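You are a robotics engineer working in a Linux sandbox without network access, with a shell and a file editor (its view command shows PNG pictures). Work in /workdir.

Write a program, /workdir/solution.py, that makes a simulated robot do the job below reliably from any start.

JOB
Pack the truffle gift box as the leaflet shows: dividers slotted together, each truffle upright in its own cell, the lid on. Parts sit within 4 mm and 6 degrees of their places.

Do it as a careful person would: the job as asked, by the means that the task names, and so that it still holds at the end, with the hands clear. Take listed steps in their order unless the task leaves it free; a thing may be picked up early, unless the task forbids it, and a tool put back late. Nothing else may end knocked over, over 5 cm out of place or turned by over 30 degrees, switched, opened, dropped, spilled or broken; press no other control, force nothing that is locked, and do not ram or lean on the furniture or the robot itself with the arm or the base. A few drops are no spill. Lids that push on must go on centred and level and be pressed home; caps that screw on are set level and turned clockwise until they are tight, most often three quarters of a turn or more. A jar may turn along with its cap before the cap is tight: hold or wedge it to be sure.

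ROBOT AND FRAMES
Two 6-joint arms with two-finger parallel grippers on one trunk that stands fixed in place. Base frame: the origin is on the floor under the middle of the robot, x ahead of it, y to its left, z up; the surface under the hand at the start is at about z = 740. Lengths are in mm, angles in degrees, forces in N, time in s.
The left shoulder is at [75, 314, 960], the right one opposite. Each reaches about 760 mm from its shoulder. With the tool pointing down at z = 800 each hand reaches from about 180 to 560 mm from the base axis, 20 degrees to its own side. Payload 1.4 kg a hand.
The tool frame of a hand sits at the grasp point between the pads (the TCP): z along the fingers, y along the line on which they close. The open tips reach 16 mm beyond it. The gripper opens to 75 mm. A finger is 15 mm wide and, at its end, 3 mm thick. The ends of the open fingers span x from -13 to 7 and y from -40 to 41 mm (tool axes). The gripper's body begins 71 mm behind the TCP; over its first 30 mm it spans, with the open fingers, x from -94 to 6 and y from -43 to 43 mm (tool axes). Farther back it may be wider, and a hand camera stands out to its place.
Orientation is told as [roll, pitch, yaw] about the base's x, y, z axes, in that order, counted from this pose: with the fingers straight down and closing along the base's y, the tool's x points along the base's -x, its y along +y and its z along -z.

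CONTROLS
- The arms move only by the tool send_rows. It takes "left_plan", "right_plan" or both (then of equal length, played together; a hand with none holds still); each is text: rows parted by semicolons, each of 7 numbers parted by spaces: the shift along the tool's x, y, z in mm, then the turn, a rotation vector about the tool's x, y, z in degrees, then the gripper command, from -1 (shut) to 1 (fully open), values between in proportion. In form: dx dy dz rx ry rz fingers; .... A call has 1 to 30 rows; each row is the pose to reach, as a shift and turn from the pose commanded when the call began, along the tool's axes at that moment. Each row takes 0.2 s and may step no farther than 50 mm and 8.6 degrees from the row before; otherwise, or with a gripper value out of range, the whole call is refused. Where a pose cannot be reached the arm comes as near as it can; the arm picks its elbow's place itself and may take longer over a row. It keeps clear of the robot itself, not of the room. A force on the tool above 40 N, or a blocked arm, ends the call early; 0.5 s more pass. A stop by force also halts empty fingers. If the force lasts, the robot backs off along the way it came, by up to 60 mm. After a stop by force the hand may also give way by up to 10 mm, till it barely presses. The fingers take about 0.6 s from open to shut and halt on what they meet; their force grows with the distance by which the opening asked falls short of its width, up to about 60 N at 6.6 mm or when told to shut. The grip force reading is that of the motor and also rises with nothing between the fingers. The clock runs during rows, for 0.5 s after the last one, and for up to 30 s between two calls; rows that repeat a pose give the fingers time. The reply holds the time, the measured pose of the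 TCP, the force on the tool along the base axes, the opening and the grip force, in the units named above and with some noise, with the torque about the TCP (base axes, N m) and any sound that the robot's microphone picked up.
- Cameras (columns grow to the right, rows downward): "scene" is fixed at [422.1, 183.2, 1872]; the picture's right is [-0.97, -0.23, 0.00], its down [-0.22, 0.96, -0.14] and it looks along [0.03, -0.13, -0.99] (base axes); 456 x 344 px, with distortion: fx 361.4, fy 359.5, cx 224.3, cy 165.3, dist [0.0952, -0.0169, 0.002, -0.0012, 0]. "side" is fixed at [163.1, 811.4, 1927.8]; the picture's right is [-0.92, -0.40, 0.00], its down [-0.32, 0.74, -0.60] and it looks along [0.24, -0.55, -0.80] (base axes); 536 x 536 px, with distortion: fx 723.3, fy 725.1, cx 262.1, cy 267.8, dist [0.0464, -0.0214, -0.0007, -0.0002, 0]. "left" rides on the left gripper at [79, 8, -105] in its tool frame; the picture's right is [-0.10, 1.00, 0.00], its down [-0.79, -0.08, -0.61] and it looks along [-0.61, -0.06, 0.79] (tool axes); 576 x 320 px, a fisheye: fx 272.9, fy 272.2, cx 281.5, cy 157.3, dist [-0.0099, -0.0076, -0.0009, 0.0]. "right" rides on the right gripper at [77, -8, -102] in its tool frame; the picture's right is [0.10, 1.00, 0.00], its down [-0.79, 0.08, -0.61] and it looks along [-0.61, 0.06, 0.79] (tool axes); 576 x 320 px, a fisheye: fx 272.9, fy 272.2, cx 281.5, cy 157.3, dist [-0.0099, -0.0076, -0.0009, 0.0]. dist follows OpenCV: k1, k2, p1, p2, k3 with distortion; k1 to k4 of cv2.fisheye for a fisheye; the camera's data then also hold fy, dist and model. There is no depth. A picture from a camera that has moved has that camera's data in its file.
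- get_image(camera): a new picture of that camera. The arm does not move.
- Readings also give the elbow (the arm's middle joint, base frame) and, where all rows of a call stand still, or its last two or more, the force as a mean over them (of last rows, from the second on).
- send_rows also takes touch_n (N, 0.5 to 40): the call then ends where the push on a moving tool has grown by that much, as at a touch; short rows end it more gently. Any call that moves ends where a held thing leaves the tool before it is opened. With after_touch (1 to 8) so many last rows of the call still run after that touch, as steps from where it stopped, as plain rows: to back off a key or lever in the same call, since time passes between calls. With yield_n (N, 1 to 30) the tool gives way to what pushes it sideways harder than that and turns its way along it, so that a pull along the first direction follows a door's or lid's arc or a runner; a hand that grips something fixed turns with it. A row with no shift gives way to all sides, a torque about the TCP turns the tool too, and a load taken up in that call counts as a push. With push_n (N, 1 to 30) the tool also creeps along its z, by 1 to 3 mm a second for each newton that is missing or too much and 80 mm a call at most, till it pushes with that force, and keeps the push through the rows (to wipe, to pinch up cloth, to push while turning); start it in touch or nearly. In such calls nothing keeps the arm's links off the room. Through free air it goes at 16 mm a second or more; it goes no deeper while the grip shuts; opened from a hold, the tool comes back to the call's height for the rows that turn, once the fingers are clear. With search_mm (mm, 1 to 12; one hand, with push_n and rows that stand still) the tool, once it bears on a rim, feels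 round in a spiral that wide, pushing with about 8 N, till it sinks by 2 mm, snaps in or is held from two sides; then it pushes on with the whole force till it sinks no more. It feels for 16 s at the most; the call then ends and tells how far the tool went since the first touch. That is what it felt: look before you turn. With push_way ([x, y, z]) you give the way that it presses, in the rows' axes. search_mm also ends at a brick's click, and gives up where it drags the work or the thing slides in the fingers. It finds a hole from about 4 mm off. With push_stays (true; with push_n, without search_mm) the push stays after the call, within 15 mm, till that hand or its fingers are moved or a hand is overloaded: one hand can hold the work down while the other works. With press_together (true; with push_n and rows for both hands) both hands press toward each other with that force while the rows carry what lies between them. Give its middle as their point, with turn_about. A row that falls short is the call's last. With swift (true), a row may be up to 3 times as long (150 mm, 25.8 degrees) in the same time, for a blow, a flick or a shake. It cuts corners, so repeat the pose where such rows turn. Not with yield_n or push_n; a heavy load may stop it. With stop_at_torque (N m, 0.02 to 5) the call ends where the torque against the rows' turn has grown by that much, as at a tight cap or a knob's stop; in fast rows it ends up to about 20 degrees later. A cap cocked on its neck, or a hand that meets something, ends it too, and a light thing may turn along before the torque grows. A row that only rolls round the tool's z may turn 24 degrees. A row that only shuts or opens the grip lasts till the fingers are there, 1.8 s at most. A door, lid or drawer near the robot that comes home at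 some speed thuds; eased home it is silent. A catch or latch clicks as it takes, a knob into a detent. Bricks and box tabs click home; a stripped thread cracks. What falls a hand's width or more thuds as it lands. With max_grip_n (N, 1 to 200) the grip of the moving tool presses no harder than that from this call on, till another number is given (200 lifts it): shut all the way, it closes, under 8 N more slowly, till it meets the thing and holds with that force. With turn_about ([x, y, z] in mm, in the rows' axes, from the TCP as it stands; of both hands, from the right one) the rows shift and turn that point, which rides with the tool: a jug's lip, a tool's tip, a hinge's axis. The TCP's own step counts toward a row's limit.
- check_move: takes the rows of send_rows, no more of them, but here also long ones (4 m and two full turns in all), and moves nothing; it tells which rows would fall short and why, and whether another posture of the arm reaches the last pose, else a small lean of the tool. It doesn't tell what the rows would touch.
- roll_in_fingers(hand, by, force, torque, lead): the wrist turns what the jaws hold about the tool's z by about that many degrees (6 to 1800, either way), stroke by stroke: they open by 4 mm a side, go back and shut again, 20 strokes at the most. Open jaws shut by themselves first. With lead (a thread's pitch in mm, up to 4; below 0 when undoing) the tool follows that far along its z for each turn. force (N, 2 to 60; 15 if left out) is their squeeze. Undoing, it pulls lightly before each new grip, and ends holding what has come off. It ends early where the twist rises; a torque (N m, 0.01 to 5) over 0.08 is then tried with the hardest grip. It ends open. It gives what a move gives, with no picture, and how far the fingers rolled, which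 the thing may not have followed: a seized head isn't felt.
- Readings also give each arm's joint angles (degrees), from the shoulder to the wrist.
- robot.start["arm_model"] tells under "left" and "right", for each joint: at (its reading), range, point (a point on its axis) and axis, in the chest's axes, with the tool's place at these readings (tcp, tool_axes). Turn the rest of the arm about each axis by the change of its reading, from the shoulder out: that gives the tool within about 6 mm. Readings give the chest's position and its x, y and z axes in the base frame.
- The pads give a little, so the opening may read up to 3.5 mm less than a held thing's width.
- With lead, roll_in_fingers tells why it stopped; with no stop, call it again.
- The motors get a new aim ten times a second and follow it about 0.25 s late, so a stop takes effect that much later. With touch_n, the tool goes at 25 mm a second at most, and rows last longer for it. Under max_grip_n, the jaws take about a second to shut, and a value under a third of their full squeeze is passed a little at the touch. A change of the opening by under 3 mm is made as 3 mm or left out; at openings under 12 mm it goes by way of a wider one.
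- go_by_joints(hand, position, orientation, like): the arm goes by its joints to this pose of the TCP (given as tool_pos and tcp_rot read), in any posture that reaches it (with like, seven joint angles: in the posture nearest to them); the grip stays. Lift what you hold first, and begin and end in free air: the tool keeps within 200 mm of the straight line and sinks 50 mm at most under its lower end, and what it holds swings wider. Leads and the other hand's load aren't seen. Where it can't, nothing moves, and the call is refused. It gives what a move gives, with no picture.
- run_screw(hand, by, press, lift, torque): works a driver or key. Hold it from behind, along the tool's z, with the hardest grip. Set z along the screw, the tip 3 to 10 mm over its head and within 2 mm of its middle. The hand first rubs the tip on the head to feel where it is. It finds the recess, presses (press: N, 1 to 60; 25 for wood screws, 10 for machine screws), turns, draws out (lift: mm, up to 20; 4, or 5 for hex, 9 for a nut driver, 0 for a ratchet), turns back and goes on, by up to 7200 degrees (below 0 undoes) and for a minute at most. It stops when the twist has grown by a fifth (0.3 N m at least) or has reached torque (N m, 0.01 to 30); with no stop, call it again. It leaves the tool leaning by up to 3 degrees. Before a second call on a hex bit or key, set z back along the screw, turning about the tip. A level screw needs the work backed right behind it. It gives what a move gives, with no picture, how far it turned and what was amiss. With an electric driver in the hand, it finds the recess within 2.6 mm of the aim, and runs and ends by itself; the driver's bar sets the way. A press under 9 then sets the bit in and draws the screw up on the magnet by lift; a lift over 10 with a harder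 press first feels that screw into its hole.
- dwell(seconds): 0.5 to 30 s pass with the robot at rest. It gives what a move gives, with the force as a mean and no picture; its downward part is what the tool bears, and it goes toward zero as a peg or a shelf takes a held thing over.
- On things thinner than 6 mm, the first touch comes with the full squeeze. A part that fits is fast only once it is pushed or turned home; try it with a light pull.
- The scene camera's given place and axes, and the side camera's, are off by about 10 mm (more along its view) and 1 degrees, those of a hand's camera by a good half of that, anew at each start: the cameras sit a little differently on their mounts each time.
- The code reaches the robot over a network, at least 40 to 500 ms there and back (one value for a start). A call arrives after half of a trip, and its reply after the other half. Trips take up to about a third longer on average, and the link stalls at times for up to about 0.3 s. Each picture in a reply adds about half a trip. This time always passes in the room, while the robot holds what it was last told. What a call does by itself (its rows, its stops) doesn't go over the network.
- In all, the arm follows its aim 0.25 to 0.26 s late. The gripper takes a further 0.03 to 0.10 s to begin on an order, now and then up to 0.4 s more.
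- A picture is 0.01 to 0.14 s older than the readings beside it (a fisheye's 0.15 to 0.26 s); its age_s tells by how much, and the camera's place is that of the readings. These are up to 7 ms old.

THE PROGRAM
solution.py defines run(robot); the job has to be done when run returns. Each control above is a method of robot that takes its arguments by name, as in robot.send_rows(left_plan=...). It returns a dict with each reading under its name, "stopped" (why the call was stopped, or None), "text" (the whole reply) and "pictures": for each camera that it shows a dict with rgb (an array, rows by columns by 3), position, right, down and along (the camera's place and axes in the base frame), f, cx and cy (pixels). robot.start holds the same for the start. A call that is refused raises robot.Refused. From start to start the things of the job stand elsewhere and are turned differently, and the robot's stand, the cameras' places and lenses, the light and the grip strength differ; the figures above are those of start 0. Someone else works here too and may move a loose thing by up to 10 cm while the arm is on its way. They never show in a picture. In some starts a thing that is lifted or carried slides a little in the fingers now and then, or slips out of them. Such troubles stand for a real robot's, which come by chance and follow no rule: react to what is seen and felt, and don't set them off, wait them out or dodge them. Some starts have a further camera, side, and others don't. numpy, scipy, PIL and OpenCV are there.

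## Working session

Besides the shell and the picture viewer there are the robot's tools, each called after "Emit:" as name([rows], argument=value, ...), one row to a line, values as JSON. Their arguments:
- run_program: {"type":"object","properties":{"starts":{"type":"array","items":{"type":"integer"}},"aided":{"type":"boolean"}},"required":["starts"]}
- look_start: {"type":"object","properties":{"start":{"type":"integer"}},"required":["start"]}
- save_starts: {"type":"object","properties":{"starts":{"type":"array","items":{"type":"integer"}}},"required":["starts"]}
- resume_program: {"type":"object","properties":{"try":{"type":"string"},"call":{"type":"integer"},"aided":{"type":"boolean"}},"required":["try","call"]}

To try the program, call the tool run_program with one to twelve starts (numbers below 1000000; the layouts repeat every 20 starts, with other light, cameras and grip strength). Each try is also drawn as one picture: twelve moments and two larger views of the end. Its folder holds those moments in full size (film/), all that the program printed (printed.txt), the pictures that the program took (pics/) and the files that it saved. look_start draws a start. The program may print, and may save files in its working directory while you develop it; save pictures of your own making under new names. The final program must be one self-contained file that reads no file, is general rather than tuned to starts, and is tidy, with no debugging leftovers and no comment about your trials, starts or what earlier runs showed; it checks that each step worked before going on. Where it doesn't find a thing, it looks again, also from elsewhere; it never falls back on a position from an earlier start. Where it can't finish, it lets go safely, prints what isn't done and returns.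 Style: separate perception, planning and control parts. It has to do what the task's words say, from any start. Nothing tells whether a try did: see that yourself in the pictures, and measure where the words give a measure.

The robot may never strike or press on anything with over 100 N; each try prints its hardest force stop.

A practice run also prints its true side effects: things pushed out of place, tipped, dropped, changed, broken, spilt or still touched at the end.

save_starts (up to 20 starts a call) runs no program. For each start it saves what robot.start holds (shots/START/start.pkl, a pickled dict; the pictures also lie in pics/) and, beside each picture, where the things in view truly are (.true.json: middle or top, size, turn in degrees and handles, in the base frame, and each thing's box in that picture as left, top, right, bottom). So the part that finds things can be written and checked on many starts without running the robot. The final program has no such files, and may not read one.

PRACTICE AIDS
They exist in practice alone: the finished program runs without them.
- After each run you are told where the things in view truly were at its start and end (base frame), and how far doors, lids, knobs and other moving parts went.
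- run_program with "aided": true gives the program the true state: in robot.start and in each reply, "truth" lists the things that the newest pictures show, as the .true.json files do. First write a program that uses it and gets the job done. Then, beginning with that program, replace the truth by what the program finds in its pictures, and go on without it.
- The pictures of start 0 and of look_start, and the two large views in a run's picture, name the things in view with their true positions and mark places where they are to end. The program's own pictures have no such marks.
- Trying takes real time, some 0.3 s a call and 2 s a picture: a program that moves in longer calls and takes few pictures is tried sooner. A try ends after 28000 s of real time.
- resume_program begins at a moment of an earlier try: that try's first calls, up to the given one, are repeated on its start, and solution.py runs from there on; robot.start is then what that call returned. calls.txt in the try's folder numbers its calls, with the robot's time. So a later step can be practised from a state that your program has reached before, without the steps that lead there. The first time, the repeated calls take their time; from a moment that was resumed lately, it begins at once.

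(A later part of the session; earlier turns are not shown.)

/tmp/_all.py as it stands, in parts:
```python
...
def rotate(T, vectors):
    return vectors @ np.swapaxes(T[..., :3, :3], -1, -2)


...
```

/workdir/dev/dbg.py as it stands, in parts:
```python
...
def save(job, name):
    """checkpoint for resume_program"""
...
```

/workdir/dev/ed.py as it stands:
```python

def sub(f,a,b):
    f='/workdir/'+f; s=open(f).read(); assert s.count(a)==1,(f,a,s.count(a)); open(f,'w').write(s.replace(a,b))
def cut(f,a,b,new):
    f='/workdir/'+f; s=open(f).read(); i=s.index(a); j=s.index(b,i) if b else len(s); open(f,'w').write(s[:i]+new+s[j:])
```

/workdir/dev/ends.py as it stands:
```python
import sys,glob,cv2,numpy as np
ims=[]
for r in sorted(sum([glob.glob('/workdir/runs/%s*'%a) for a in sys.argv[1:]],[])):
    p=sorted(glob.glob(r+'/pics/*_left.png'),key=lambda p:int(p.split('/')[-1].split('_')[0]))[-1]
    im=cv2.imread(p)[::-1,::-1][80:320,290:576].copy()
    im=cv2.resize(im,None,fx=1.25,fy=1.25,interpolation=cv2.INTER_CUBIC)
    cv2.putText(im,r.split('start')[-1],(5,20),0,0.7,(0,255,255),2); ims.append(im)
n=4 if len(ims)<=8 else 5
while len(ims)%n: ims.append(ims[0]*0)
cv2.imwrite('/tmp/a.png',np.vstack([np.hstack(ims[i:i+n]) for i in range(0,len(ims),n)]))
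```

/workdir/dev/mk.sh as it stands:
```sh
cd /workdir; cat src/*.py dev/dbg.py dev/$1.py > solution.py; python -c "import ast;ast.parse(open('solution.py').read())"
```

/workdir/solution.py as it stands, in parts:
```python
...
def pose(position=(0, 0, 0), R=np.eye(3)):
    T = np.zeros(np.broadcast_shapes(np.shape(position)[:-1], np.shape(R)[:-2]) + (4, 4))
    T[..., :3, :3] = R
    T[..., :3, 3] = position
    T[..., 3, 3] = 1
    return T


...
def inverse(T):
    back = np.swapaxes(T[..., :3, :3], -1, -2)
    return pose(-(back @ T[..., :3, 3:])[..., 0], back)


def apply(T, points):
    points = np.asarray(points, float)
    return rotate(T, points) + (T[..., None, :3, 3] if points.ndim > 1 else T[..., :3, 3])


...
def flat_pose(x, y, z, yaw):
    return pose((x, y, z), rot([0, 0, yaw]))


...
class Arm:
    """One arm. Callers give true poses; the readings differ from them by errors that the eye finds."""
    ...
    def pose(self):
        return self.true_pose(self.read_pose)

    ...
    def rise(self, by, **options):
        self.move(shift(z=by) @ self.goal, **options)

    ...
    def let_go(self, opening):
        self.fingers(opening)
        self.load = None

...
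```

Emit:
run_program(starts=[4000,4001,4002,4003,4004,4005,4006,4007,4008,4009])

```text
start 4000: the program ran to its end; ended at 1239 s after 795 calls; force stops 0; side effects: none; picture: runs/046_start4000/film.png
truly, at the start (base frame, mm): gift box middle [569.0, -40.0, 759.0], turned -92.0 degrees; long divider middle [658.0, 350.0, 759.0], turned -90.0 degrees; long divider middle [698.0, 350.0, 759.0], turned -90.0 degrees; short divider middle [448.0, -275.0, 759.0], turned -90.0 degrees; short divider middle [483.0, -275.0, 759.0], turned -90.0 degrees; short divider middle [518.0, -275.0, 759.0], turned -90.0 degrees; carob truffle middle [468.0, 437.0, 763.0], turned -90.0 degrees; carob truffle middle [468.0, 379.0, 763.0], turned -90.0 degrees; carob truffle middle [468.0, 321.0, 763.0], turned -90.0 degrees; carob truffle middle [468.0, 263.0, 763.0], turned -90.0 degrees; coconut truffle middle [528.0, 437.0, 763.0], turned -90.0 degrees; coconut truffle middle [528.0, 379.0, 763.0], turned -90.0 degrees; coconut truffle middle [528.0, 321.0, 763.0], turned -90.0 degrees; coconut truffle middle [528.0, 263.0, 763.0], turned -90.0 degrees; raspberry truffle middle [588.0, 437.0, 763.0], turned -90.0 degrees; raspberry truffle middle [588.0, 379.0, 763.0], turned -90.0 degrees
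truly, at the end (base frame, mm): gift box middle [406.0, 20.0, 759.0], turned -86.0 degrees; long divider middle [427.0, 21.0, 756.0], turned -86.0 degrees; long divider middle [385.0, 19.0, 756.0], turned -86.0 degrees; short divider middle [406.0, 20.0, 756.0], turned -178.0 degrees; short divider middle [409.0, -22.0, 756.0], turned -176.0 degrees; short divider middle [403.0, 62.0, 756.0], turned -178.0 degrees; carob truffle middle [363.0, 80.0, 760.0], turned -114.0 degrees; carob truffle middle [369.0, -45.0, 760.0], turned -103.0 degrees; carob truffle middle [443.0, 87.0, 760.0], turned -91.0 degrees; carob truffle middle [451.0, -39.0, 760.0], turned -76.0 degrees; coconut truffle middle [363.0, 39.0, 760.0], turned -109.0 degrees; coconut truffle middle [449.0, 1.0, 760.0], turned -101.0 degrees; coconut truffle middle [402.0, 82.0, 760.0], turned 180.0 degrees; coconut truffle middle [411.0, -44.0, 760.0], turned -169.0 degrees; raspberry truffle middle [365.0, -3.0, 760.0], turned -106.0 degrees; raspberry truffle middle [447.0, 45.0, 760.0], turned -99.0 degrees
Trouble (put the lid on): the lid doesn't go on

start 4001: the program ran to its end; ended at 870 s after 567 calls; force stops 0; side effects: none; picture: runs/046_start4001/film.png
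truly, at the start (base frame, mm): gift box middle [564.0, -2.0, 759.0], turned -119.0 degrees; long divider middle [658.0, 350.0, 759.0], turned -90.0 degrees; long divider middle [698.0, 350.0, 759.0], turned -90.0 degrees; short divider middle [448.0, -275.0, 759.0], turned -90.0 degrees; short divider middle [483.0, -275.0, 759.0], turned -90.0 degrees; short divider middle [518.0, -275.0, 759.0], turned -90.0 degrees; carob truffle middle [468.0, 437.0, 763.0], turned -90.0 degrees; carob truffle middle [468.0, 379.0, 763.0], turned -90.0 degrees; carob truffle middle [468.0, 321.0, 763.0], turned -90.0 degrees; carob truffle middle [468.0, 263.0, 763.0], turned -90.0 degrees; coconut truffle middle [528.0, 437.0, 763.0], turned -90.0 degrees; coconut truffle middle [528.0, 379.0, 763.0], turned -90.0 degrees; coconut truffle middle [528.0, 321.0, 763.0], turned -90.0 degrees; coconut truffle middle [528.0, 263.0, 763.0], turned -90.0 degrees; raspberry truffle middle [588.0, 437.0, 763.0], turned -90.0 degrees; raspberry truffle middle [588.0, 379.0, 763.0], turned -90.0 degrees
truly, at the end (base frame, mm): gift box middle [410.0, 10.0, 759.0], turned -89.0 degrees; long divider middle [389.0, 10.0, 756.0], turned -89.0 degrees; long divider middle [432.0, 11.0, 756.0], turned -89.0 degrees; short divider middle [411.0, 10.0, 756.0], turned -178.0 degrees; short divider middle [410.0, 53.0, 756.0], turned -180.0 degrees; short divider middle [411.0, -32.0, 756.0], turned -179.0 degrees; carob truffle middle [453.0, -52.0, 760.0], turned -118.0 degrees; carob truffle middle [451.0, 74.0, 760.0], turned -107.0 degrees; carob truffle middle [371.0, -53.0, 760.0], turned -97.0 degrees; carob truffle middle [368.0, 73.0, 760.0], turned -85.0 degrees; coconut truffle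 middle [454.0, -11.0, 760.0], turned -114.0 degrees; coconut truffle middle [369.0, 31.0, 760.0], turned -105.0 degrees; coconut truffle middle [411.0, -54.0, 760.0], turned 174.0 degrees; coconut truffle middle [410.0, 71.0, 760.0], turned -175.0 degrees; raspberry truffle middle [452.0, 32.0, 760.0], turned -110.0 degrees; raspberry truffle middle [369.0, -12.0, 760.0], turned -103.0 degrees

start 4002: the program ran to its end; ended at 1100 s after 581 calls; force stops 0; side effects: none; picture: runs/046_start4002/film.png
truly, at the start (base frame, mm): gift box middle [565.0, 20.0, 759.0], turned -83.0 degrees; long divider middle [658.0, 350.0, 759.0], turned -90.0 degrees; long divider middle [698.0, 350.0, 759.0], turned -90.0 degrees; short divider middle [448.0, -275.0, 759.0], turned -90.0 degrees; short divider middle [483.0, -275.0, 759.0], turned -90.0 degrees; short divider middle [518.0, -275.0, 759.0], turned -90.0 degrees; carob truffle middle [468.0, 437.0, 763.0], turned -90.0 degrees; carob truffle middle [468.0, 379.0, 763.0], turned -90.0 degrees; carob truffle middle [468.0, 321.0, 763.0], turned -90.0 degrees; carob truffle middle [468.0, 263.0, 763.0], turned -90.0 degrees; coconut truffle middle [528.0, 437.0, 763.0], turned -90.0 degrees; coconut truffle middle [528.0, 379.0, 763.0], turned -90.0 degrees; coconut truffle middle [528.0, 321.0, 763.0], turned -90.0 degrees; coconut truffle middle [528.0, 263.0, 763.0], turned -90.0 degrees; raspberry truffle middle [588.0, 437.0, 763.0], turned -90.0 degrees; raspberry truffle middle [588.0, 379.0, 763.0], turned -90.0 degrees
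truly, at the end (base frame, mm): gift box middle [406.0, 16.0, 759.0], turned -90.0 degrees; long divider middle [427.0, 16.0, 756.0], turned -90.0 degrees; long divider middle [385.0, 16.0, 756.0], turned -90.0 degrees; short divider middle [406.0, 16.0, 756.0], turned -179.0 degrees; short divider middle [406.0, -26.0, 756.0], turned 180.0 degrees; short divider middle [406.0, 58.0, 756.0], turned -179.0 degrees; carob truffle middle [365.0, 77.0, 760.0], turned -117.0 degrees; carob truffle middle [365.0, -47.0, 760.0], turned -107.0 degrees; carob truffle middle [448.0, 80.0, 760.0], turned -96.0 degrees; carob truffle middle [448.0, -47.0, 760.0], turned -83.0 degrees; coconut truffle middle [365.0, 37.0, 760.0], turned -112.0 degrees; coconut truffle middle [448.0, -5.0, 760.0], turned -105.0 degrees; coconut truffle middle [405.0, 78.0, 760.0], turned 174.0 degrees; coconut truffle middle [406.0, -47.0, 760.0], turned -174.0 degrees; raspberry truffle middle [364.0, -5.0, 760.0], turned -110.0 degrees; raspberry truffle middle [447.0, 38.0, 760.0], turned -103.0 degrees

start 4003: the program ran to its end; ended at 882 s after 529 calls; force stops 0; side effects: none; picture: runs/046_start4003/film.png
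truly, at the start (base frame, mm): gift box middle [548.0, 41.0, 759.0], turned -105.0 degrees; long divider middle [658.0, 350.0, 759.0], turned -90.0 degrees; long divider middle [698.0, 350.0, 759.0], turned -90.0 degrees; short divider middle [448.0, -275.0, 759.0], turned -90.0 degrees; short divider middle [483.0, -275.0, 759.0], turned -90.0 degrees; short divider middle [518.0, -275.0, 759.0], turned -90.0 degrees; carob truffle middle [468.0, 437.0, 763.0], turned -90.0 degrees; carob truffle middle [468.0, 379.0, 763.0], turned -90.0 degrees; carob truffle middle [468.0, 321.0, 763.0], turned -90.0 degrees; carob truffle middle [468.0, 263.0, 763.0], turned -90.0 degrees; coconut truffle middle [528.0, 437.0, 763.0], turned -90.0 degrees; coconut truffle middle [528.0, 379.0, 763.0], turned -90.0 degrees; coconut truffle middle [528.0, 321.0, 763.0], turned -90.0 degrees; coconut truffle middle [528.0, 263.0, 763.0], turned -90.0 degrees; raspberry truffle middle [588.0, 437.0, 763.0], turned -90.0 degrees; raspberry truffle middle [588.0, 379.0, 763.0], turned -90.0 degrees
truly, at the end (base frame, mm): gift box middle [403.0, 13.0, 759.0], turned -88.0 degrees; long divider middle [383.0, 13.0, 756.0], turned -88.0 degrees; long divider middle [425.0, 14.0, 756.0], turned -88.0 degrees; short divider middle [404.0, 13.0, 756.0], turned -178.0 degrees; short divider middle [402.0, 56.0, 756.0], turned -179.0 degrees; short divider middle [405.0, -29.0, 756.0], turned -178.0 degrees; carob truffle middle [447.0, -47.0, 760.0], turned -117.0 degrees; carob truffle middle [443.0, 79.0, 760.0], turned -107.0 degrees; carob truffle middle [365.0, -50.0, 760.0], turned -94.0 degrees; carob truffle middle [361.0, 76.0, 760.0], turned -82.0 degrees; coconut truffle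 middle [445.0, -6.0, 760.0], turned -112.0 degrees; coconut truffle middle [360.0, 33.0, 760.0], turned -103.0 degrees; coconut truffle middle [406.0, -50.0, 760.0], turned 176.0 degrees; coconut truffle middle [402.0, 76.0, 760.0], turned -172.0 degrees; raspberry truffle middle [445.0, 35.0, 760.0], turned -108.0 degrees; raspberry truffle middle [363.0, -8.0, 760.0], turned -101.0 degrees

start 4004: the program ran to its end; ended at 1021 s after 574 calls; force stops 0; side effects: none; picture: runs/046_start4004/film.png
truly, at the start (base frame, mm): gift box middle [569.0, 76.0, 759.0], turned -87.0 degrees; long divider middle [658.0, 350.0, 759.0], turned -90.0 degrees; long divider middle [698.0, 350.0, 759.0], turned -90.0 degrees; short divider middle [448.0, -275.0, 759.0], turned -90.0 degrees; short divider middle [483.0, -275.0, 759.0], turned -90.0 degrees; short divider middle [518.0, -275.0, 759.0], turned -90.0 degrees; carob truffle middle [468.0, 437.0, 763.0], turned -90.0 degrees; carob truffle middle [468.0, 379.0, 763.0], turned -90.0 degrees; carob truffle middle [468.0, 321.0, 763.0], turned -90.0 degrees; carob truffle middle [468.0, 263.0, 763.0], turned -90.0 degrees; coconut truffle middle [528.0, 437.0, 763.0], turned -90.0 degrees; coconut truffle middle [528.0, 379.0, 763.0], turned -90.0 degrees; coconut truffle middle [528.0, 321.0, 763.0], turned -90.0 degrees; coconut truffle middle [528.0, 263.0, 763.0], turned -90.0 degrees; raspberry truffle middle [588.0, 437.0, 763.0], turned -90.0 degrees; raspberry truffle middle [588.0, 379.0, 763.0], turned -90.0 degrees
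truly, at the end (base frame, mm): gift box middle [420.0, 18.0, 759.0], turned -85.0 degrees; long divider middle [441.0, 20.0, 756.0], turned -85.0 degrees; long divider middle [399.0, 17.0, 756.0], turned -85.0 degrees; short divider middle [420.0, 19.0, 756.0], turned -177.0 degrees; short divider middle [424.0, -24.0, 756.0], turned -175.0 degrees; short divider middle [416.0, 61.0, 756.0], turned -174.0 degrees; carob truffle middle [372.0, 79.0, 760.0], turned -116.0 degrees; carob truffle middle [385.0, -48.0, 760.0], turned -103.0 degrees; carob truffle middle [455.0, 84.0, 760.0], turned -90.0 degrees; carob truffle middle [468.0, -41.0, 760.0], turned -80.0 degrees; coconut truffle middle [376.0, 35.0, 760.0], turned -107.0 degrees; coconut truffle middle [463.0, 1.0, 760.0], turned -99.0 degrees; coconut truffle middle [414.0, 81.0, 760.0], turned -180.0 degrees; coconut truffle middle [426.0, -45.0, 760.0], turned -170.0 degrees; raspberry truffle middle [380.0, -5.0, 760.0], turned -104.0 degrees; raspberry truffle middle [459.0, 43.0, 760.0], turned -97.0 degrees

start 4005: the program ran to its end; ended at 851 s after 549 calls; force stops 0; side effects: none; picture: runs/046_start4005/film.png
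truly, at the start (base frame, mm): gift box middle [584.0, 2.0, 759.0], turned -65.0 degrees; long divider middle [649.0, 358.0, 759.0], turned -90.0 degrees; long divider middle [689.0, 358.0, 759.0], turned -90.0 degrees; short divider middle [448.0, -275.0, 759.0], turned -90.0 degrees; short divider middle [483.0, -275.0, 759.0], turned -90.0 degrees; short divider middle [518.0, -275.0, 759.0], turned -90.0 degrees; carob truffle middle [459.0, 446.0, 763.0], turned -90.0 degrees; carob truffle middle [459.0, 388.0, 763.0], turned -90.0 degrees; carob truffle middle [458.0, 330.0, 763.0], turned -90.0 degrees; carob truffle middle [458.0, 272.0, 763.0], turned -90.0 degrees; coconut truffle middle [519.0, 445.0, 763.0], turned -90.0 degrees; coconut truffle middle [519.0, 387.0, 763.0], turned -90.0 degrees; coconut truffle middle [518.0, 329.0, 763.0], turned -90.0 degrees; coconut truffle middle [518.0, 271.0, 763.0], turned -90.0 degrees; raspberry truffle middle [579.0, 445.0, 763.0], turned -90.0 degrees; raspberry truffle middle [579.0, 387.0, 763.0], turned -90.0 degrees
truly, at the end (base frame, mm): gift box middle [404.0, 12.0, 759.0], turned -90.0 degrees; long divider middle [425.0, 12.0, 756.0], turned -90.0 degrees; long divider middle [383.0, 13.0, 756.0], turned -90.0 degrees; short divider middle [404.0, 12.0, 756.0], turned 180.0 degrees; short divider middle [404.0, -30.0, 756.0], turned 179.0 degrees; short divider middle [404.0, 55.0, 756.0], turned -180.0 degrees; carob truffle middle [363.0, 76.0, 760.0], turned -122.0 degrees; carob truffle middle [362.0, -50.0, 760.0], turned -110.0 degrees; carob truffle middle [445.0, 76.0, 760.0], turned -99.0 degrees; carob truffle middle [446.0, -50.0, 760.0], turned -87.0 degrees; coconut truffle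 middle [362.0, 35.0, 760.0], turned -116.0 degrees; coconut truffle middle [445.0, -8.0, 760.0], turned -107.0 degrees; coconut truffle middle [404.0, 75.0, 760.0], turned 172.0 degrees; coconut truffle middle [404.0, -51.0, 760.0], turned -178.0 degrees; raspberry truffle middle [361.0, -9.0, 760.0], turned -112.0 degrees; raspberry truffle middle [445.0, 34.0, 760.0], turned -104.0 degrees

start 4006: the program ran to its end; ended at 845 s after 543 calls; force stops 0; side effects: none; picture: runs/046_start4006/film.png
truly, at the start (base frame, mm): gift box middle [566.0, -10.0, 759.0], turned -113.0 degrees; long divider middle [658.0, 350.0, 759.0], turned -90.0 degrees; long divider middle [698.0, 350.0, 759.0], turned -90.0 degrees; short divider middle [448.0, -275.0, 759.0], turned -90.0 degrees; short divider middle [483.0, -275.0, 759.0], turned -90.0 degrees; short divider middle [518.0, -275.0, 759.0], turned -90.0 degrees; carob truffle middle [468.0, 437.0, 763.0], turned -90.0 degrees; carob truffle middle [468.0, 379.0, 763.0], turned -90.0 degrees; carob truffle middle [468.0, 321.0, 763.0], turned -90.0 degrees; carob truffle middle [468.0, 263.0, 763.0], turned -90.0 degrees; coconut truffle middle [528.0, 437.0, 763.0], turned -90.0 degrees; coconut truffle middle [528.0, 379.0, 763.0], turned -90.0 degrees; coconut truffle middle [528.0, 321.0, 763.0], turned -90.0 degrees; coconut truffle middle [528.0, 263.0, 763.0], turned -90.0 degrees; raspberry truffle middle [588.0, 437.0, 763.0], turned -90.0 degrees; raspberry truffle middle [588.0, 379.0, 763.0], turned -90.0 degrees
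truly, at the end (base frame, mm): gift box middle [415.0, 10.0, 759.0], turned -86.0 degrees; long divider middle [394.0, 8.0, 756.0], turned -86.0 degrees; long divider middle [436.0, 11.0, 756.0], turned -86.0 degrees; short divider middle [416.0, 9.0, 756.0], turned -175.0 degrees; short divider middle [412.0, 52.0, 756.0], turned -175.0 degrees; short divider middle [419.0, -33.0, 756.0], turned -176.0 degrees; carob truffle middle [463.0, -51.0, 760.0], turned -118.0 degrees; carob truffle middle [450.0, 75.0, 760.0], turned -113.0 degrees; carob truffle middle [381.0, -57.0, 763.0], turned -93.0 degrees; carob truffle middle [370.0, 65.0, 760.0], turned -81.0 degrees; coconut truffle middle [455.0, -9.0, 760.0], turned -116.0 degrees; coconut truffle middle [377.0, 24.0, 760.0], turned -98.0 degrees; coconut truffle middle [425.0, -53.0, 760.0], turned -177.0 degrees; coconut truffle middle [410.0, 70.0, 760.0], turned -173.0 degrees; raspberry truffle middle [452.0, 32.0, 760.0], turned -115.0 degrees; raspberry truffle middle [380.0, -20.0, 762.0], turned -93.0 degrees

start 4007: the program ran to its end; ended at 1035 s after 544 calls; force stops 0; side effects: none; picture: runs/046_start4007/film.png
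truly, at the start (base frame, mm): gift box middle [568.0, -18.0, 759.0], turned -79.0 degrees; long divider middle [658.0, 350.0, 759.0], turned -90.0 degrees; long divider middle [698.0, 350.0, 759.0], turned -90.0 degrees; short divider middle [448.0, -275.0, 759.0], turned -90.0 degrees; short divider middle [483.0, -275.0, 759.0], turned -90.0 degrees; short divider middle [518.0, -275.0, 759.0], turned -90.0 degrees; carob truffle middle [468.0, 437.0, 763.0], turned -90.0 degrees; carob truffle middle [468.0, 379.0, 763.0], turned -90.0 degrees; carob truffle middle [468.0, 321.0, 763.0], turned -90.0 degrees; carob truffle middle [468.0, 263.0, 763.0], turned -90.0 degrees; coconut truffle middle [528.0, 437.0, 763.0], turned -90.0 degrees; coconut truffle middle [528.0, 379.0, 763.0], turned -90.0 degrees; coconut truffle middle [528.0, 321.0, 763.0], turned -90.0 degrees; coconut truffle middle [528.0, 263.0, 763.0], turned -90.0 degrees; raspberry truffle middle [588.0, 437.0, 763.0], turned -90.0 degrees; raspberry truffle middle [588.0, 379.0, 763.0], turned -90.0 degrees
truly, at the end (base frame, mm): gift box middle [407.0, 15.0, 759.0], turned -88.0 degrees; long divider middle [428.0, 16.0, 756.0], turned -88.0 degrees; long divider middle [387.0, 14.0, 756.0], turned -88.0 degrees; short divider middle [407.0, 14.0, 756.0], turned -178.0 degrees; short divider middle [408.0, -28.0, 756.0], turned -178.0 degrees; short divider middle [406.0, 57.0, 756.0], turned -177.0 degrees; carob truffle middle [365.0, 77.0, 760.0], turned -118.0 degrees; carob truffle middle [367.0, -49.0, 760.0], turned -107.0 degrees; carob truffle middle [447.0, 80.0, 760.0], turned -96.0 degrees; carob truffle middle [451.0, -47.0, 760.0], turned -76.0 degrees; coconut truffle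 middle [365.0, 33.0, 760.0], turned -113.0 degrees; coconut truffle middle [450.0, -6.0, 760.0], turned -104.0 degrees; coconut truffle middle [406.0, 76.0, 760.0], turned 175.0 degrees; coconut truffle middle [410.0, -49.0, 760.0], turned -175.0 degrees; raspberry truffle middle [367.0, -7.0, 760.0], turned -109.0 degrees; raspberry truffle middle [448.0, 38.0, 760.0], turned -102.0 degrees

start 4008: the program ran to its end; ended at 851 s after 544 calls; force stops 0; side effects: none; picture: runs/046_start4008/film.png
truly, at the start (base frame, mm): gift box middle [546.0, 52.0, 759.0], turned -80.0 degrees; long divider middle [653.0, 345.0, 759.0], turned -92.0 degrees; long divider middle [693.0, 344.0, 759.0], turned -92.0 degrees; short divider middle [448.0, -275.0, 759.0], turned -90.0 degrees; short divider middle [483.0, -275.0, 759.0], turned -90.0 degrees; short divider middle [518.0, -275.0, 759.0], turned -90.0 degrees; carob truffle middle [466.0, 438.0, 763.0], turned -92.0 degrees; carob truffle middle [464.0, 380.0, 763.0], turned -92.0 degrees; carob truffle middle [462.0, 322.0, 763.0], turned -92.0 degrees; carob truffle middle [461.0, 264.0, 763.0], turned -92.0 degrees; coconut truffle middle [526.0, 436.0, 763.0], turned -92.0 degrees; coconut truffle middle [524.0, 378.0, 763.0], turned -92.0 degrees; coconut truffle middle [522.0, 320.0, 763.0], turned -92.0 degrees; coconut truffle middle [521.0, 262.0, 763.0], turned -92.0 degrees; raspberry truffle middle [586.0, 434.0, 763.0], turned -92.0 degrees; raspberry truffle middle [584.0, 376.0, 763.0], turned -92.0 degrees
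truly, at the end (base frame, mm): gift box middle [409.0, 23.0, 759.0], turned -92.0 degrees; long divider middle [430.0, 23.0, 756.0], turned -92.0 degrees; long divider middle [388.0, 24.0, 756.0], turned -92.0 degrees; short divider middle [409.0, 23.0, 756.0], turned 177.0 degrees; short divider middle [408.0, -19.0, 756.0], turned 179.0 degrees; short divider middle [411.0, 66.0, 756.0], turned 179.0 degrees; carob truffle middle [370.0, 88.0, 760.0], turned -123.0 degrees; carob truffle middle [367.0, -39.0, 760.0], turned -112.0 degrees; carob truffle middle [453.0, 86.0, 760.0], turned -100.0 degrees; carob truffle middle [450.0, -42.0, 760.0], turned -88.0 degrees; coconut truffle middle [369.0, 46.0, 760.0], turned -117.0 degrees; coconut truffle middle [451.0, 1.0, 760.0], turned -108.0 degrees; coconut truffle middle [410.0, 85.0, 760.0], turned 170.0 degrees; coconut truffle middle [406.0, -40.0, 760.0], turned -179.0 degrees; raspberry truffle middle [366.0, 4.0, 760.0], turned -113.0 degrees; raspberry truffle middle [451.0, 43.0, 760.0], turned -106.0 degrees

start 4009: the program ran to its end; ended at 890 s after 596 calls; force stops 0; side effects: none; picture: runs/046_start4009/film.png
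truly, at the start (base frame, mm): gift box middle [569.0, 27.0, 759.0], turned -61.0 degrees; long divider middle [658.0, 350.0, 759.0], turned -90.0 degrees; long divider middle [698.0, 350.0, 759.0], turned -90.0 degrees; short divider middle [448.0, -275.0, 759.0], turned -90.0 degrees; short divider middle [483.0, -275.0, 759.0], turned -90.0 degrees; short divider middle [518.0, -275.0, 759.0], turned -90.0 degrees; carob truffle middle [468.0, 437.0, 763.0], turned -90.0 degrees; carob truffle middle [468.0, 379.0, 763.0], turned -90.0 degrees; carob truffle middle [468.0, 321.0, 763.0], turned -90.0 degrees; carob truffle middle [468.0, 263.0, 763.0], turned -90.0 degrees; coconut truffle middle [528.0, 437.0, 763.0], turned -90.0 degrees; coconut truffle middle [528.0, 379.0, 763.0], turned -90.0 degrees; coconut truffle middle [528.0, 321.0, 763.0], turned -90.0 degrees; coconut truffle middle [528.0, 263.0, 763.0], turned -90.0 degrees; raspberry truffle middle [588.0, 437.0, 763.0], turned -90.0 degrees; raspberry truffle middle [588.0, 379.0, 763.0], turned -90.0 degrees
truly, at the end (base frame, mm): gift box middle [415.0, 29.0, 759.0], turned -86.0 degrees; long divider middle [436.0, 31.0, 756.0], turned -86.0 degrees; long divider middle [394.0, 29.0, 756.0], turned -86.0 degrees; short divider middle [416.0, 30.0, 756.0], turned -178.0 degrees; short divider middle [419.0, -12.0, 756.0], turned -176.0 degrees; short divider middle [412.0, 72.0, 756.0], turned -178.0 degrees; carob truffle middle [370.0, 91.0, 760.0], turned -112.0 degrees; carob truffle middle [379.0, -36.0, 760.0], turned -101.0 degrees; carob truffle middle [452.0, 95.0, 760.0], turned -90.0 degrees; carob truffle middle [462.0, -30.0, 760.0], turned -78.0 degrees; coconut truffle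 middle [372.0, 48.0, 760.0], turned -107.0 degrees; coconut truffle middle [458.0, 12.0, 760.0], turned -99.0 degrees; coconut truffle middle [412.0, 92.0, 760.0], turned -179.0 degrees; coconut truffle middle [420.0, -34.0, 760.0], turned -169.0 degrees; raspberry truffle middle [374.0, 7.0, 760.0], turned -104.0 degrees; raspberry truffle middle [455.0, 54.0, 760.0], turned -97.0 degrees
```

```bash
cd /workdir; ls runs/046_start4006; cat runs/046_start4006/printed.txt | head; python dev/ends.py 046; tail -62 runs/046_start4006/calls.txt | awk '{printf "%s:%s:%s ", $1,$2,substr($4,1,4)}'; ls runs/046_start4006/pics/*.png | tail -24 | xargs -n1 basename | tr '\n' ' '
```

```text
calls.txt
film
film.png
pics
printed.txt
solution.py
482:733.8:get_ 483:737.3:send 484:737.4:get_ 485:740.0:send 486:745.4:send 487:747.2:send 488:748.7:send 489:748.8:get_ 490:752.9:send 491:753.0:get_ 492:756.6:send 493:756.8:get_ 494:765.3:send 495:765.4:get_ 496:767.2:send 497:767.4:get_ 498:769.6:send 499:769.7:get_ 500:772.6:send 501:774.2:send 502:776.1:send 503:776.2:get_ 504:778.5:send 505:778.7:get_ 506:782.5:send 507:782.6:get_ 508:787.5:send 509:789.5:send 510:793.1:send 511:793.3:get_ 512:793.8:get_ 513:796.5:send 514:799.8:send 515:799.9:get_ 516:802.1:send 517:802.2:get_ 518:803.9:send 519:805.1:send 520:806.2:send 521:806.3:get_ 522:809.8:send 523:813.5:send 524:815.5:send 525:815.6:get_ 526:820.1:send 527:820.2:get_ 528:821.8:send 529:822.9:send 530:823.9:send 531:825.0:send 532:825.1:get_ 533:827.6:send 534:827.8:get_ 535:830.1:send 536:831.4:send 537:833.8:send 538:835.9:send 539:836.0:get_ 540:837.8:send 541:840.0:send 542:841.5:send 543:844.9:send 519_left.png 522_left.png 524_left.png 530_left.png 532_left.png 537_left.png 539_left.png 541_left.png 543_left.png 545_left.png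 548_left.png 552_left.png 554_left.png 556_left.png 560_right.png 561_left.png 564_right.png 566_right.png 570_right.png 575_left.png 577_left.png 582_left.png 584_left.png 589_left.png 
```

View /tmp/a.png

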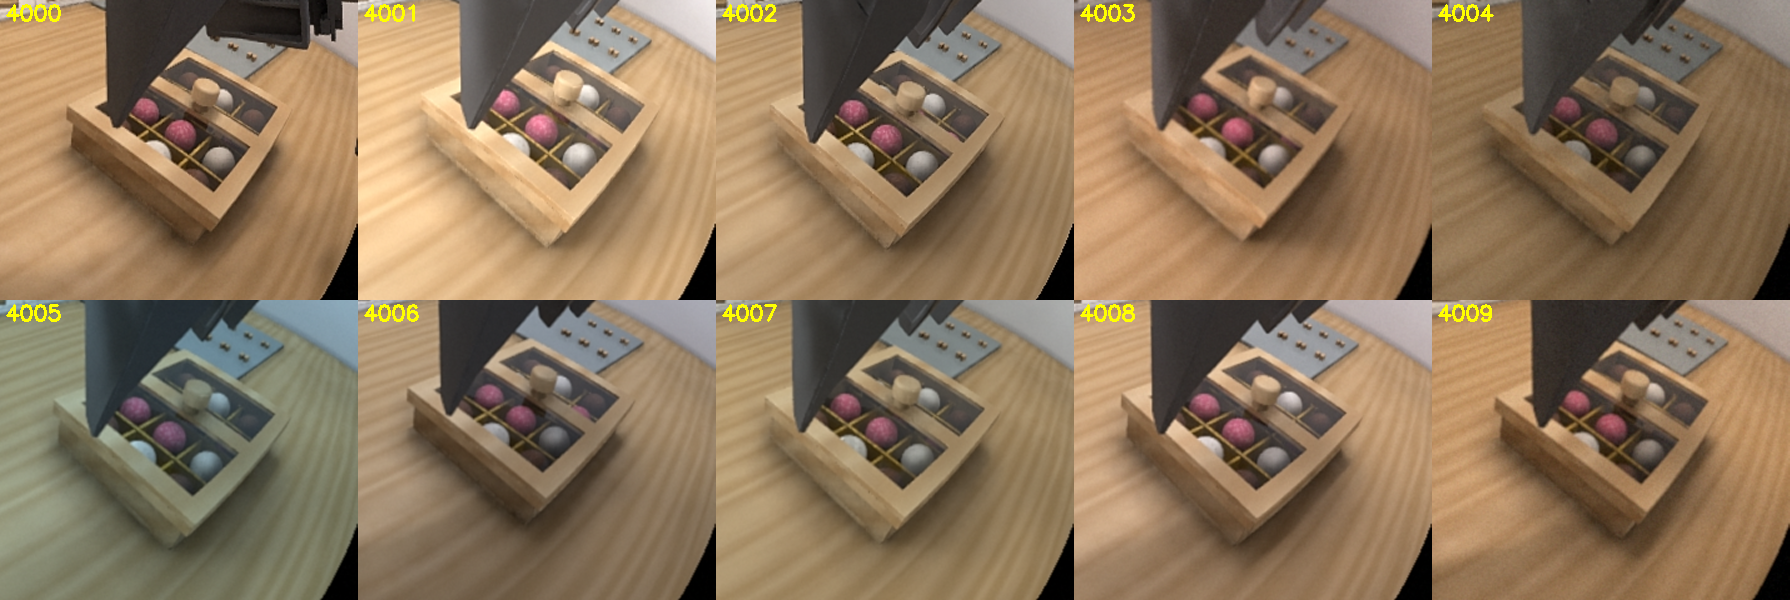

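```bash
cd /workdir; python - <<'E'
from PIL import Image, ImageDraw
ns='541_left 543_left 545_left 548_left 552_left 554_left 556_left 560_right 561_left 575_left 577_left 582_left 584_left 589_left'.split()
ns=ns[3:]
W=Image.new('RGB',(576*3,320*4))
for k,n in enumerate(ns):
    i=Image.open(f'runs/046_start4006/pics/{n}.png').rotate(180); ImageDraw.Draw(i).text((60,5),n,fill='yellow'); W.paste(i,(576*(k%3),320*(k//3)))
W.save('/tmp/a.png')
E
```

```text
(no output)
```

View /tmp/a.png

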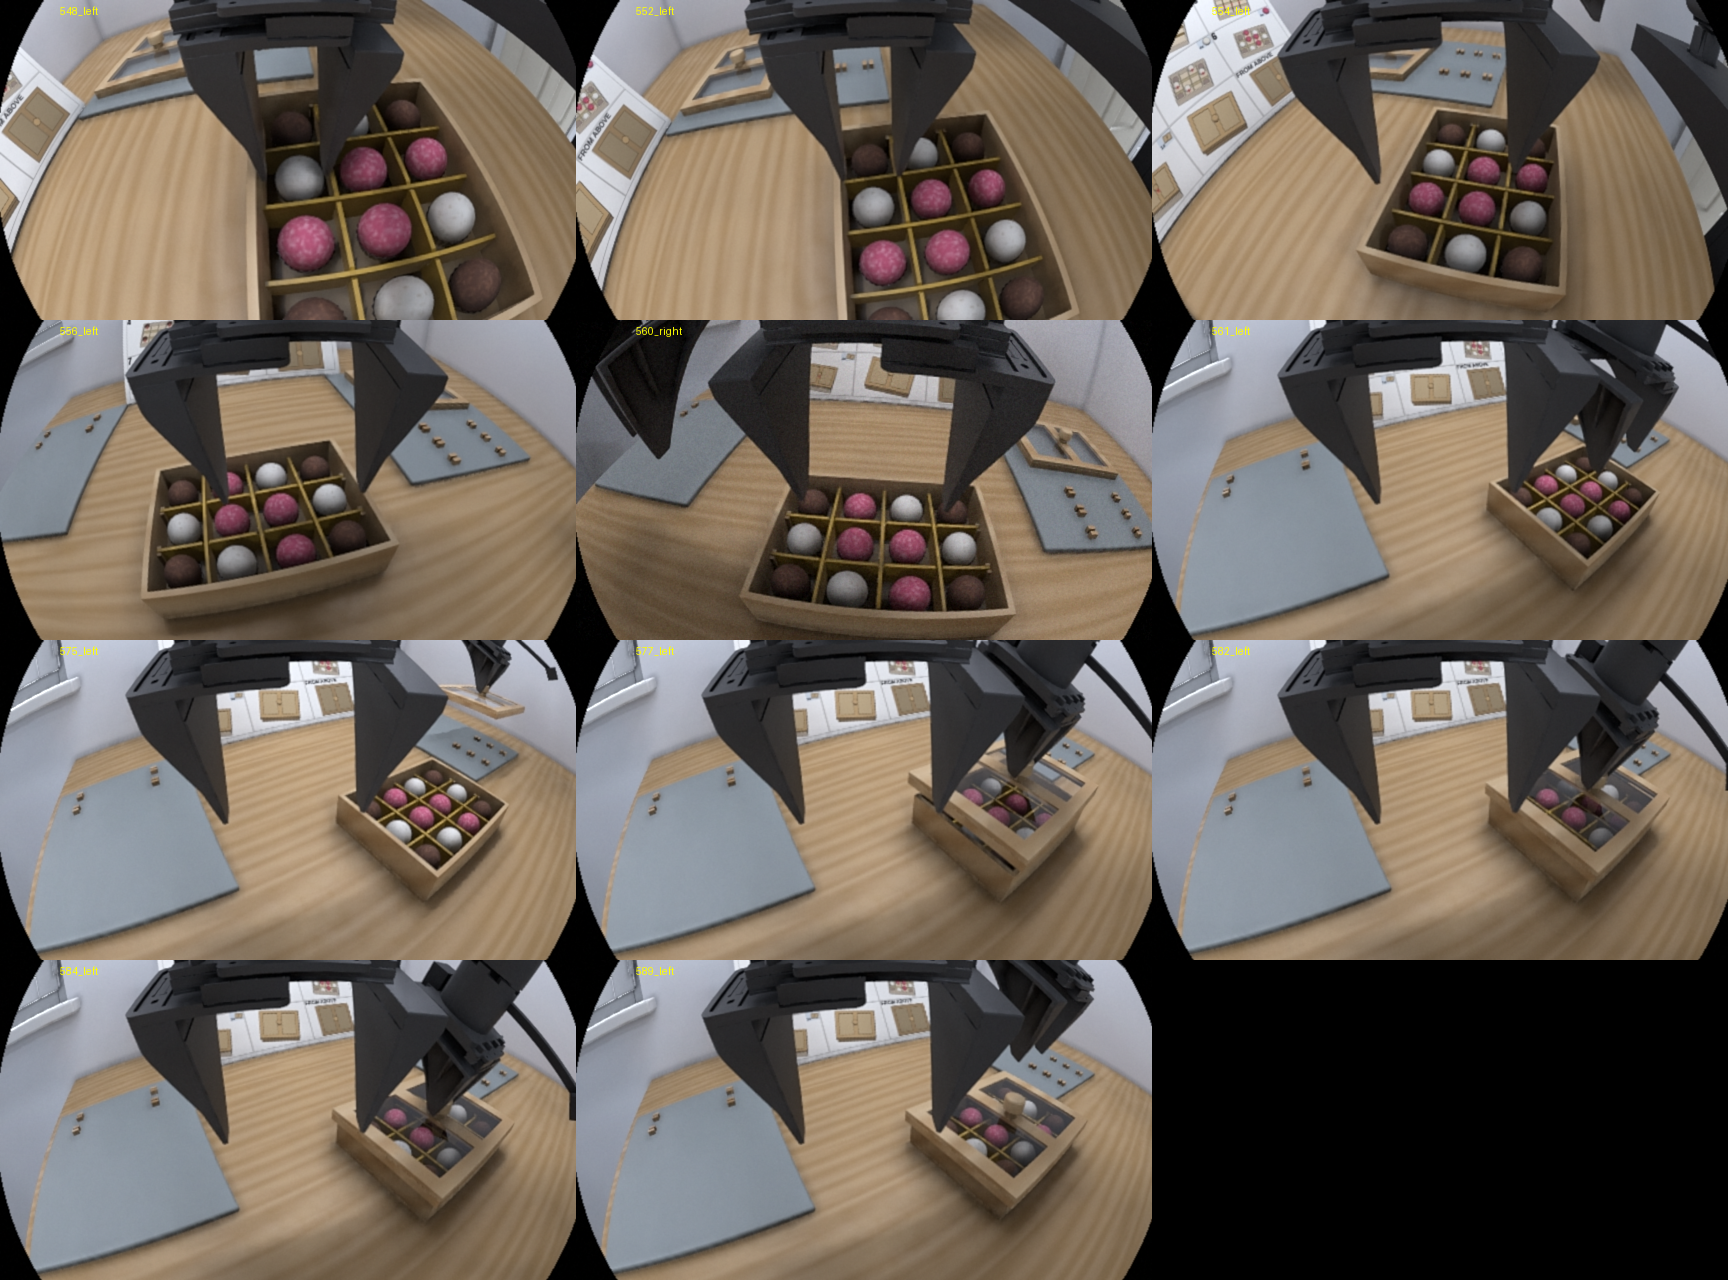

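```bash
cd /workdir; cp solution.py old/final_046.py; cat > dev/e20.py <<'E'


def main(robot):
    arm = Arm(robot, 'right'); arm.asked_opening = 0
    def show(tag):
        r = robot.get_image(camera='left'); T = r['truth']
        box = next(t for t in T if 'box' in t['name'] and 'lid' not in t['name'])
        B = inverse(flat_pose(*box['centre'][:2], 0, box['yaw'])); out = []
        for t in T:
            if 'truffle' in t['name']:
                p = apply(B, np.array(t['centre'], float)); u = (p[0] % 42) - 21; v = (p[1] + 21) % 42 - 21
                out.append('%+.0f,%+.0f,%.0f/%s' % (u, v, p[2] - 760, t.get('tilt')))
        print(tag, 'hand', arm.pose[:3, 3].round(1), 'F', arm.force, 'w', arm.opening, 'box', box['centre'], box['yaw'], box.get('tilt'), '\n   ', ' '.join(out))
    show('start')
    arm.rise(-10, step=3, touching=True); show('pressed')
    arm.rise(11, touching=True); show('eased')
    arm.let_go(48); show('open')
    arm.rise(70, step=15); show('up')
E
sh dev/mk.sh e20
```

```text
(no output)
```

Emit:
resume_program(try="046_start4006", call=534, aided=true)

```text
start 4006: the program crashed; ended at 828 s after 0 calls; force stops 0; side effects: gift lid is still touched; picture: runs/047_start4006/film.png
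truly, at the start (base frame, mm): gift box middle [566.0, -10.0, 759.0], turned -113.0 degrees; long divider middle [658.0, 350.0, 759.0], turned -90.0 degrees; long divider middle [698.0, 350.0, 759.0], turned -90.0 degrees; short divider middle [448.0, -275.0, 759.0], turned -90.0 degrees; short divider middle [483.0, -275.0, 759.0], turned -90.0 degrees; short divider middle [518.0, -275.0, 759.0], turned -90.0 degrees; carob truffle middle [468.0, 437.0, 763.0], turned -90.0 degrees; carob truffle middle [468.0, 379.0, 763.0], turned -90.0 degrees; carob truffle middle [468.0, 321.0, 763.0], turned -90.0 degrees; carob truffle middle [468.0, 263.0, 763.0], turned -90.0 degrees; coconut truffle middle [528.0, 437.0, 763.0], turned -90.0 degrees; coconut truffle middle [528.0, 379.0, 763.0], turned -90.0 degrees; coconut truffle middle [528.0, 321.0, 763.0], turned -90.0 degrees; coconut truffle middle [528.0, 263.0, 763.0], turned -90.0 degrees; raspberry truffle middle [588.0, 437.0, 763.0], turned -90.0 degrees; raspberry truffle middle [588.0, 379.0, 763.0], turned -90.0 degrees
truly, at the end (base frame, mm): gift box middle [410.0, 10.0, 759.0], turned -88.0 degrees; long divider middle [390.0, 10.0, 756.0], turned -88.0 degrees; long divider middle [432.0, 12.0, 756.0], turned -88.0 degrees; short divider middle [411.0, 11.0, 756.0], turned -177.0 degrees; short divider middle [409.0, 53.0, 756.0], turned -177.0 degrees; short divider middle [412.0, -31.0, 756.0], turned -176.0 degrees; carob truffle middle [454.0, -50.0, 760.0], turned -119.0 degrees; carob truffle middle [449.0, 77.0, 760.0], turned -109.0 degrees; carob truffle middle [372.0, -53.0, 760.0], turned -98.0 degrees; carob truffle middle [367.0, 72.0, 760.0], turned -88.0 degrees; coconut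 truffle middle [454.0, -8.0, 760.0], turned -112.0 degrees; coconut truffle middle [368.0, 31.0, 760.0], turned -105.0 degrees; coconut truffle middle [414.0, -52.0, 760.0], turned 173.0 degrees; coconut truffle middle [407.0, 72.0, 760.0], turned -176.0 degrees; raspberry truffle middle [450.0, 34.0, 760.0], turned -110.0 degrees; raspberry truffle middle [369.0, -13.0, 760.0], turned -103.0 degrees
Traceback (most recent call last):
  File "solution.py", line 2411, in run
    try: main(Spy(robot))
         ~~~~^^^^^^^^^^^^
  File "solution.py", line 2455, in main
    arm = Arm(robot, 'right'); arm.asked_opening = 0
  File "solution.py", line 1414, in __init__
    self.eye = Eye(robot, self)
               ~~~^^^^^^^^^^^^^
  File "solution.py", line 857, in __init__
    first = View(robot.start["pictures"][arm.hand])
                 ~~~~~~~~~~~~~~~~~~~~~~~^^^^^^^^^^
KeyError: 'right'
```

```bash
cd /workdir; python - <<'E'
import sys; sys.path.insert(0,'dev')
from ed import *
sub('dev/e20.py',"    arm = Arm(robot, 'right');","    robot.start['pictures'].setdefault('right', robot.start['pictures']['left'])\n    arm = Arm(robot, 'right');")
E
sh dev/mk.sh e20
```

```text
(no output)
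```

Emit:
resume_program(try="046_start4006", call=534, aided=true)

```text
start 4006: the program ran to its end; ended at 836 s after 9 calls; force stops 0; side effects: none; picture: runs/048_start4006/film.png
truly, at the start (base frame, mm): gift box middle [566.0, -10.0, 759.0], turned -113.0 degrees; long divider middle [658.0, 350.0, 759.0], turned -90.0 degrees; long divider middle [698.0, 350.0, 759.0], turned -90.0 degrees; short divider middle [448.0, -275.0, 759.0], turned -90.0 degrees; short divider middle [483.0, -275.0, 759.0], turned -90.0 degrees; short divider middle [518.0, -275.0, 759.0], turned -90.0 degrees; carob truffle middle [468.0, 437.0, 763.0], turned -90.0 degrees; carob truffle middle [468.0, 379.0, 763.0], turned -90.0 degrees; carob truffle middle [468.0, 321.0, 763.0], turned -90.0 degrees; carob truffle middle [468.0, 263.0, 763.0], turned -90.0 degrees; coconut truffle middle [528.0, 437.0, 763.0], turned -90.0 degrees; coconut truffle middle [528.0, 379.0, 763.0], turned -90.0 degrees; coconut truffle middle [528.0, 321.0, 763.0], turned -90.0 degrees; coconut truffle middle [528.0, 263.0, 763.0], turned -90.0 degrees; raspberry truffle middle [588.0, 437.0, 763.0], turned -90.0 degrees; raspberry truffle middle [588.0, 379.0, 763.0], turned -90.0 degrees
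truly, at the end (base frame, mm): gift box middle [410.0, 10.0, 759.0], turned -88.0 degrees; long divider middle [390.0, 10.0, 756.0], turned -88.0 degrees; long divider middle [432.0, 12.0, 756.0], turned -88.0 degrees; short divider middle [411.0, 11.0, 756.0], turned -177.0 degrees; short divider middle [409.0, 53.0, 756.0], turned -177.0 degrees; short divider middle [412.0, -31.0, 756.0], turned -176.0 degrees; carob truffle middle [455.0, -50.0, 760.0], turned -119.0 degrees; carob truffle middle [449.0, 77.0, 760.0], turned -109.0 degrees; carob truffle middle [373.0, -53.0, 760.0], turned -98.0 degrees; carob truffle middle [367.0, 72.0, 760.0], turned -88.0 degrees; coconut truffle middle [454.0, -8.0, 760.0], turned -112.0 degrees; coconut truffle middle [368.0, 31.0, 760.0], turned -105.0 degrees; coconut truffle middle [414.0, -52.0, 760.0], turned 173.0 degrees; coconut truffle middle [408.0, 73.0, 760.0], turned -176.0 degrees; raspberry truffle middle [450.0, 34.0, 760.0], turned -110.0 degrees; raspberry truffle middle [369.0, -12.0, 760.0], turned -103.0 degrees
start hand [407.5  10.7 806.8] F [-2.7 -2.7  3.1] w 22.6 box [410.0, 10.0, 759.0] -88.0 0 
    -2,-0,0/0 -3,-1,0/0 -1,+2,0/0 -0,+1,0/0 -1,+1,0/0 -1,+1,0/0 -1,+2,0/0 +1,-1,0/0 -2,-1,0/0 +1,+0,0/0
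pressed hand [407.6  10.1 803.8] F [-2.7 -1.2 17.8] w 22.6 box [410.0, 10.0, 759.0] -88.0 0 
    -1,+1,0/0 -3,-1,0/0 -1,+2,0/0 -0,+1,0/0 -1,+1,0/0 -1,+1,0/0 -1,+2,0/0 -0,-1,0/0 -2,-1,0/0 -0,+0,0/0
eased hand [408.4  10.7 806.3] F [-0.2  0.5  0. ] w 22.6 box [410.0, 10.0, 759.0] -88.0 0 
    -1,+1,0/0 -3,-1,0/0 -1,+3,0/0 -0,+1,0/0 -1,+1,0/0 -1,+1,0/0 -1,+2,0/0 -0,+0,0/0 -2,-1,0/0 -0,+0,0/0
open hand [408.4  11.  806.3] F [-2.3 -2.7  0. ] w 47.6 box [410.0, 10.0, 759.0] -88.0 0 
    -1,+1,0/0 -3,-1,0/0 -1,+3,0/0 -0,+1,0/0 -1,+1,0/0 -1,+1,0/0 -1,+2,0/0 -0,+0,0/0 -2,-1,0/0 -0,+0,0/0
up hand [407.5  10.7 873.4] F [ 0.8  0.8 -1.8] w 47.6 box [410.0, 10.0, 759.0] -88.0 0 
    -1,+1,0/0 -3,-1,0/0 -1,+3,0/0 -0,+1,0/0 -1,+1,0/0 -1,+1,0/0 -1,+2,0/0 -0,+0,0/0 -2,-1,0/0 -0,+0,0/0
```

```bash
cd /workdir; cat > solution.py <<'E'
def run(robot):
    print(robot.start['text'][:700])
    for c in ('left','right'): robot.get_image(camera=c)
E
```

```text
(no output)
```

Emit:
resume_program(try="046_start4006", call=536)

```text
start 4006: the program ran to its end; ended at 832 s after 2 calls; force stops 0; side effects: gift lid is still touched; picture: runs/049_start4006/film.png
truly, at the start (base frame, mm): gift box middle [566.0, -10.0, 759.0], turned -113.0 degrees; long divider middle [658.0, 350.0, 759.0], turned -90.0 degrees; long divider middle [698.0, 350.0, 759.0], turned -90.0 degrees; short divider middle [448.0, -275.0, 759.0], turned -90.0 degrees; short divider middle [483.0, -275.0, 759.0], turned -90.0 degrees; short divider middle [518.0, -275.0, 759.0], turned -90.0 degrees; carob truffle middle [468.0, 437.0, 763.0], turned -90.0 degrees; carob truffle middle [468.0, 379.0, 763.0], turned -90.0 degrees; carob truffle middle [468.0, 321.0, 763.0],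 turned -90.0 degrees; carob truffle middle [468.0, 263.0, 763.0], turned -90.0 degrees; coconut truffle middle [528.0, 437.0, 763.0], turned -90.0 degrees; coconut truffle middle [528.0, 379.0, 763.0], turned -90.0 degrees; coconut truffle middle [528.0, 321.0, 763.0], turned -90.0 degrees; coconut truffle middle [528.0, 263.0, 763.0], turned -90.0 degrees; raspberry truffle middle [588.0, 437.0, 763.0], turned -90.0 degrees; raspberry truffle middle [588.0, 379.0, 763.0], turned -90.0 degrees
truly, at the end (base frame, mm): gift box middle [415.0, 10.0, 759.0], turned -86.0 degrees; long divider middle [394.0, 8.0, 756.0], turned -86.0 degrees; long divider middle [436.0, 11.0, 756.0], turned -86.0 degrees; short divider middle [416.0, 9.0, 756.0], turned -175.0 degrees; short divider middle [412.0, 52.0, 756.0], turned -175.0 degrees; short divider middle [419.0, -33.0, 756.0], turned -176.0 degrees; carob truffle middle [463.0, -51.0, 760.0], turned -118.0 degrees; carob truffle middle [450.0, 75.0, 760.0], turned -113.0 degrees; carob truffle middle [381.0, -57.0, 763.0], turned -93.0 degrees; carob truffle middle [370.0, 65.0, 760.0], turned -81.0 degrees; coconut truffle middle [455.0, -9.0, 760.0], turned -116.0 degrees; coconut truffle middle [377.0, 24.0, 760.0], turned -98.0 degrees; coconut truffle middle [425.0, -53.0, 760.0], turned -177.0 degrees; coconut truffle middle [410.0, 70.0, 760.0], turned -173.0 degrees; raspberry truffle middle [452.0, 32.0, 760.0], turned -115.0 degrees; raspberry truffle middle [380.0, -20.0, 762.0], turned -93.0 degrees
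t: 831.4
left_tool_pos: [395.1, 199.4, 861.2]
left_tcp_rot: [1.2, -11.5, -26.7]
left_ft_force: [-2.1, 0.9, 1.2]
left_mean force: [-1.12, 0.38, 0.29]
left_wrist_torque: [0.03, 0.01, 0.06]
left_gripper_width: 74.5
left_grip_force: 0.0
left_joint angles: [17.5, 20.7, 0.0, 106.8, 41.0, 89.3, -9.0]
left_elbow: [168.0, 265.9, 1206.9]
right_tool_pos: [410.0, 11.6, 805.0]
right_tcp_rot: [3.6, -26.4, -0.3]
right_ft_force: [2.3, 2.7, -2.2]
right_mean force: [2.76, 2.39, -3.0]
right_wrist_torque: [0.02, -0.04, 0.06]
right_gripper_width: 22.6
right_grip_force: 43.0
right_joint angles: [43.7, 39.5, 0.0, 93.2, 25.2, 105.2, 40.2]
right_elbow: [195.9, -169.9, 1164.0]
right joints allow a turn about the tool
```

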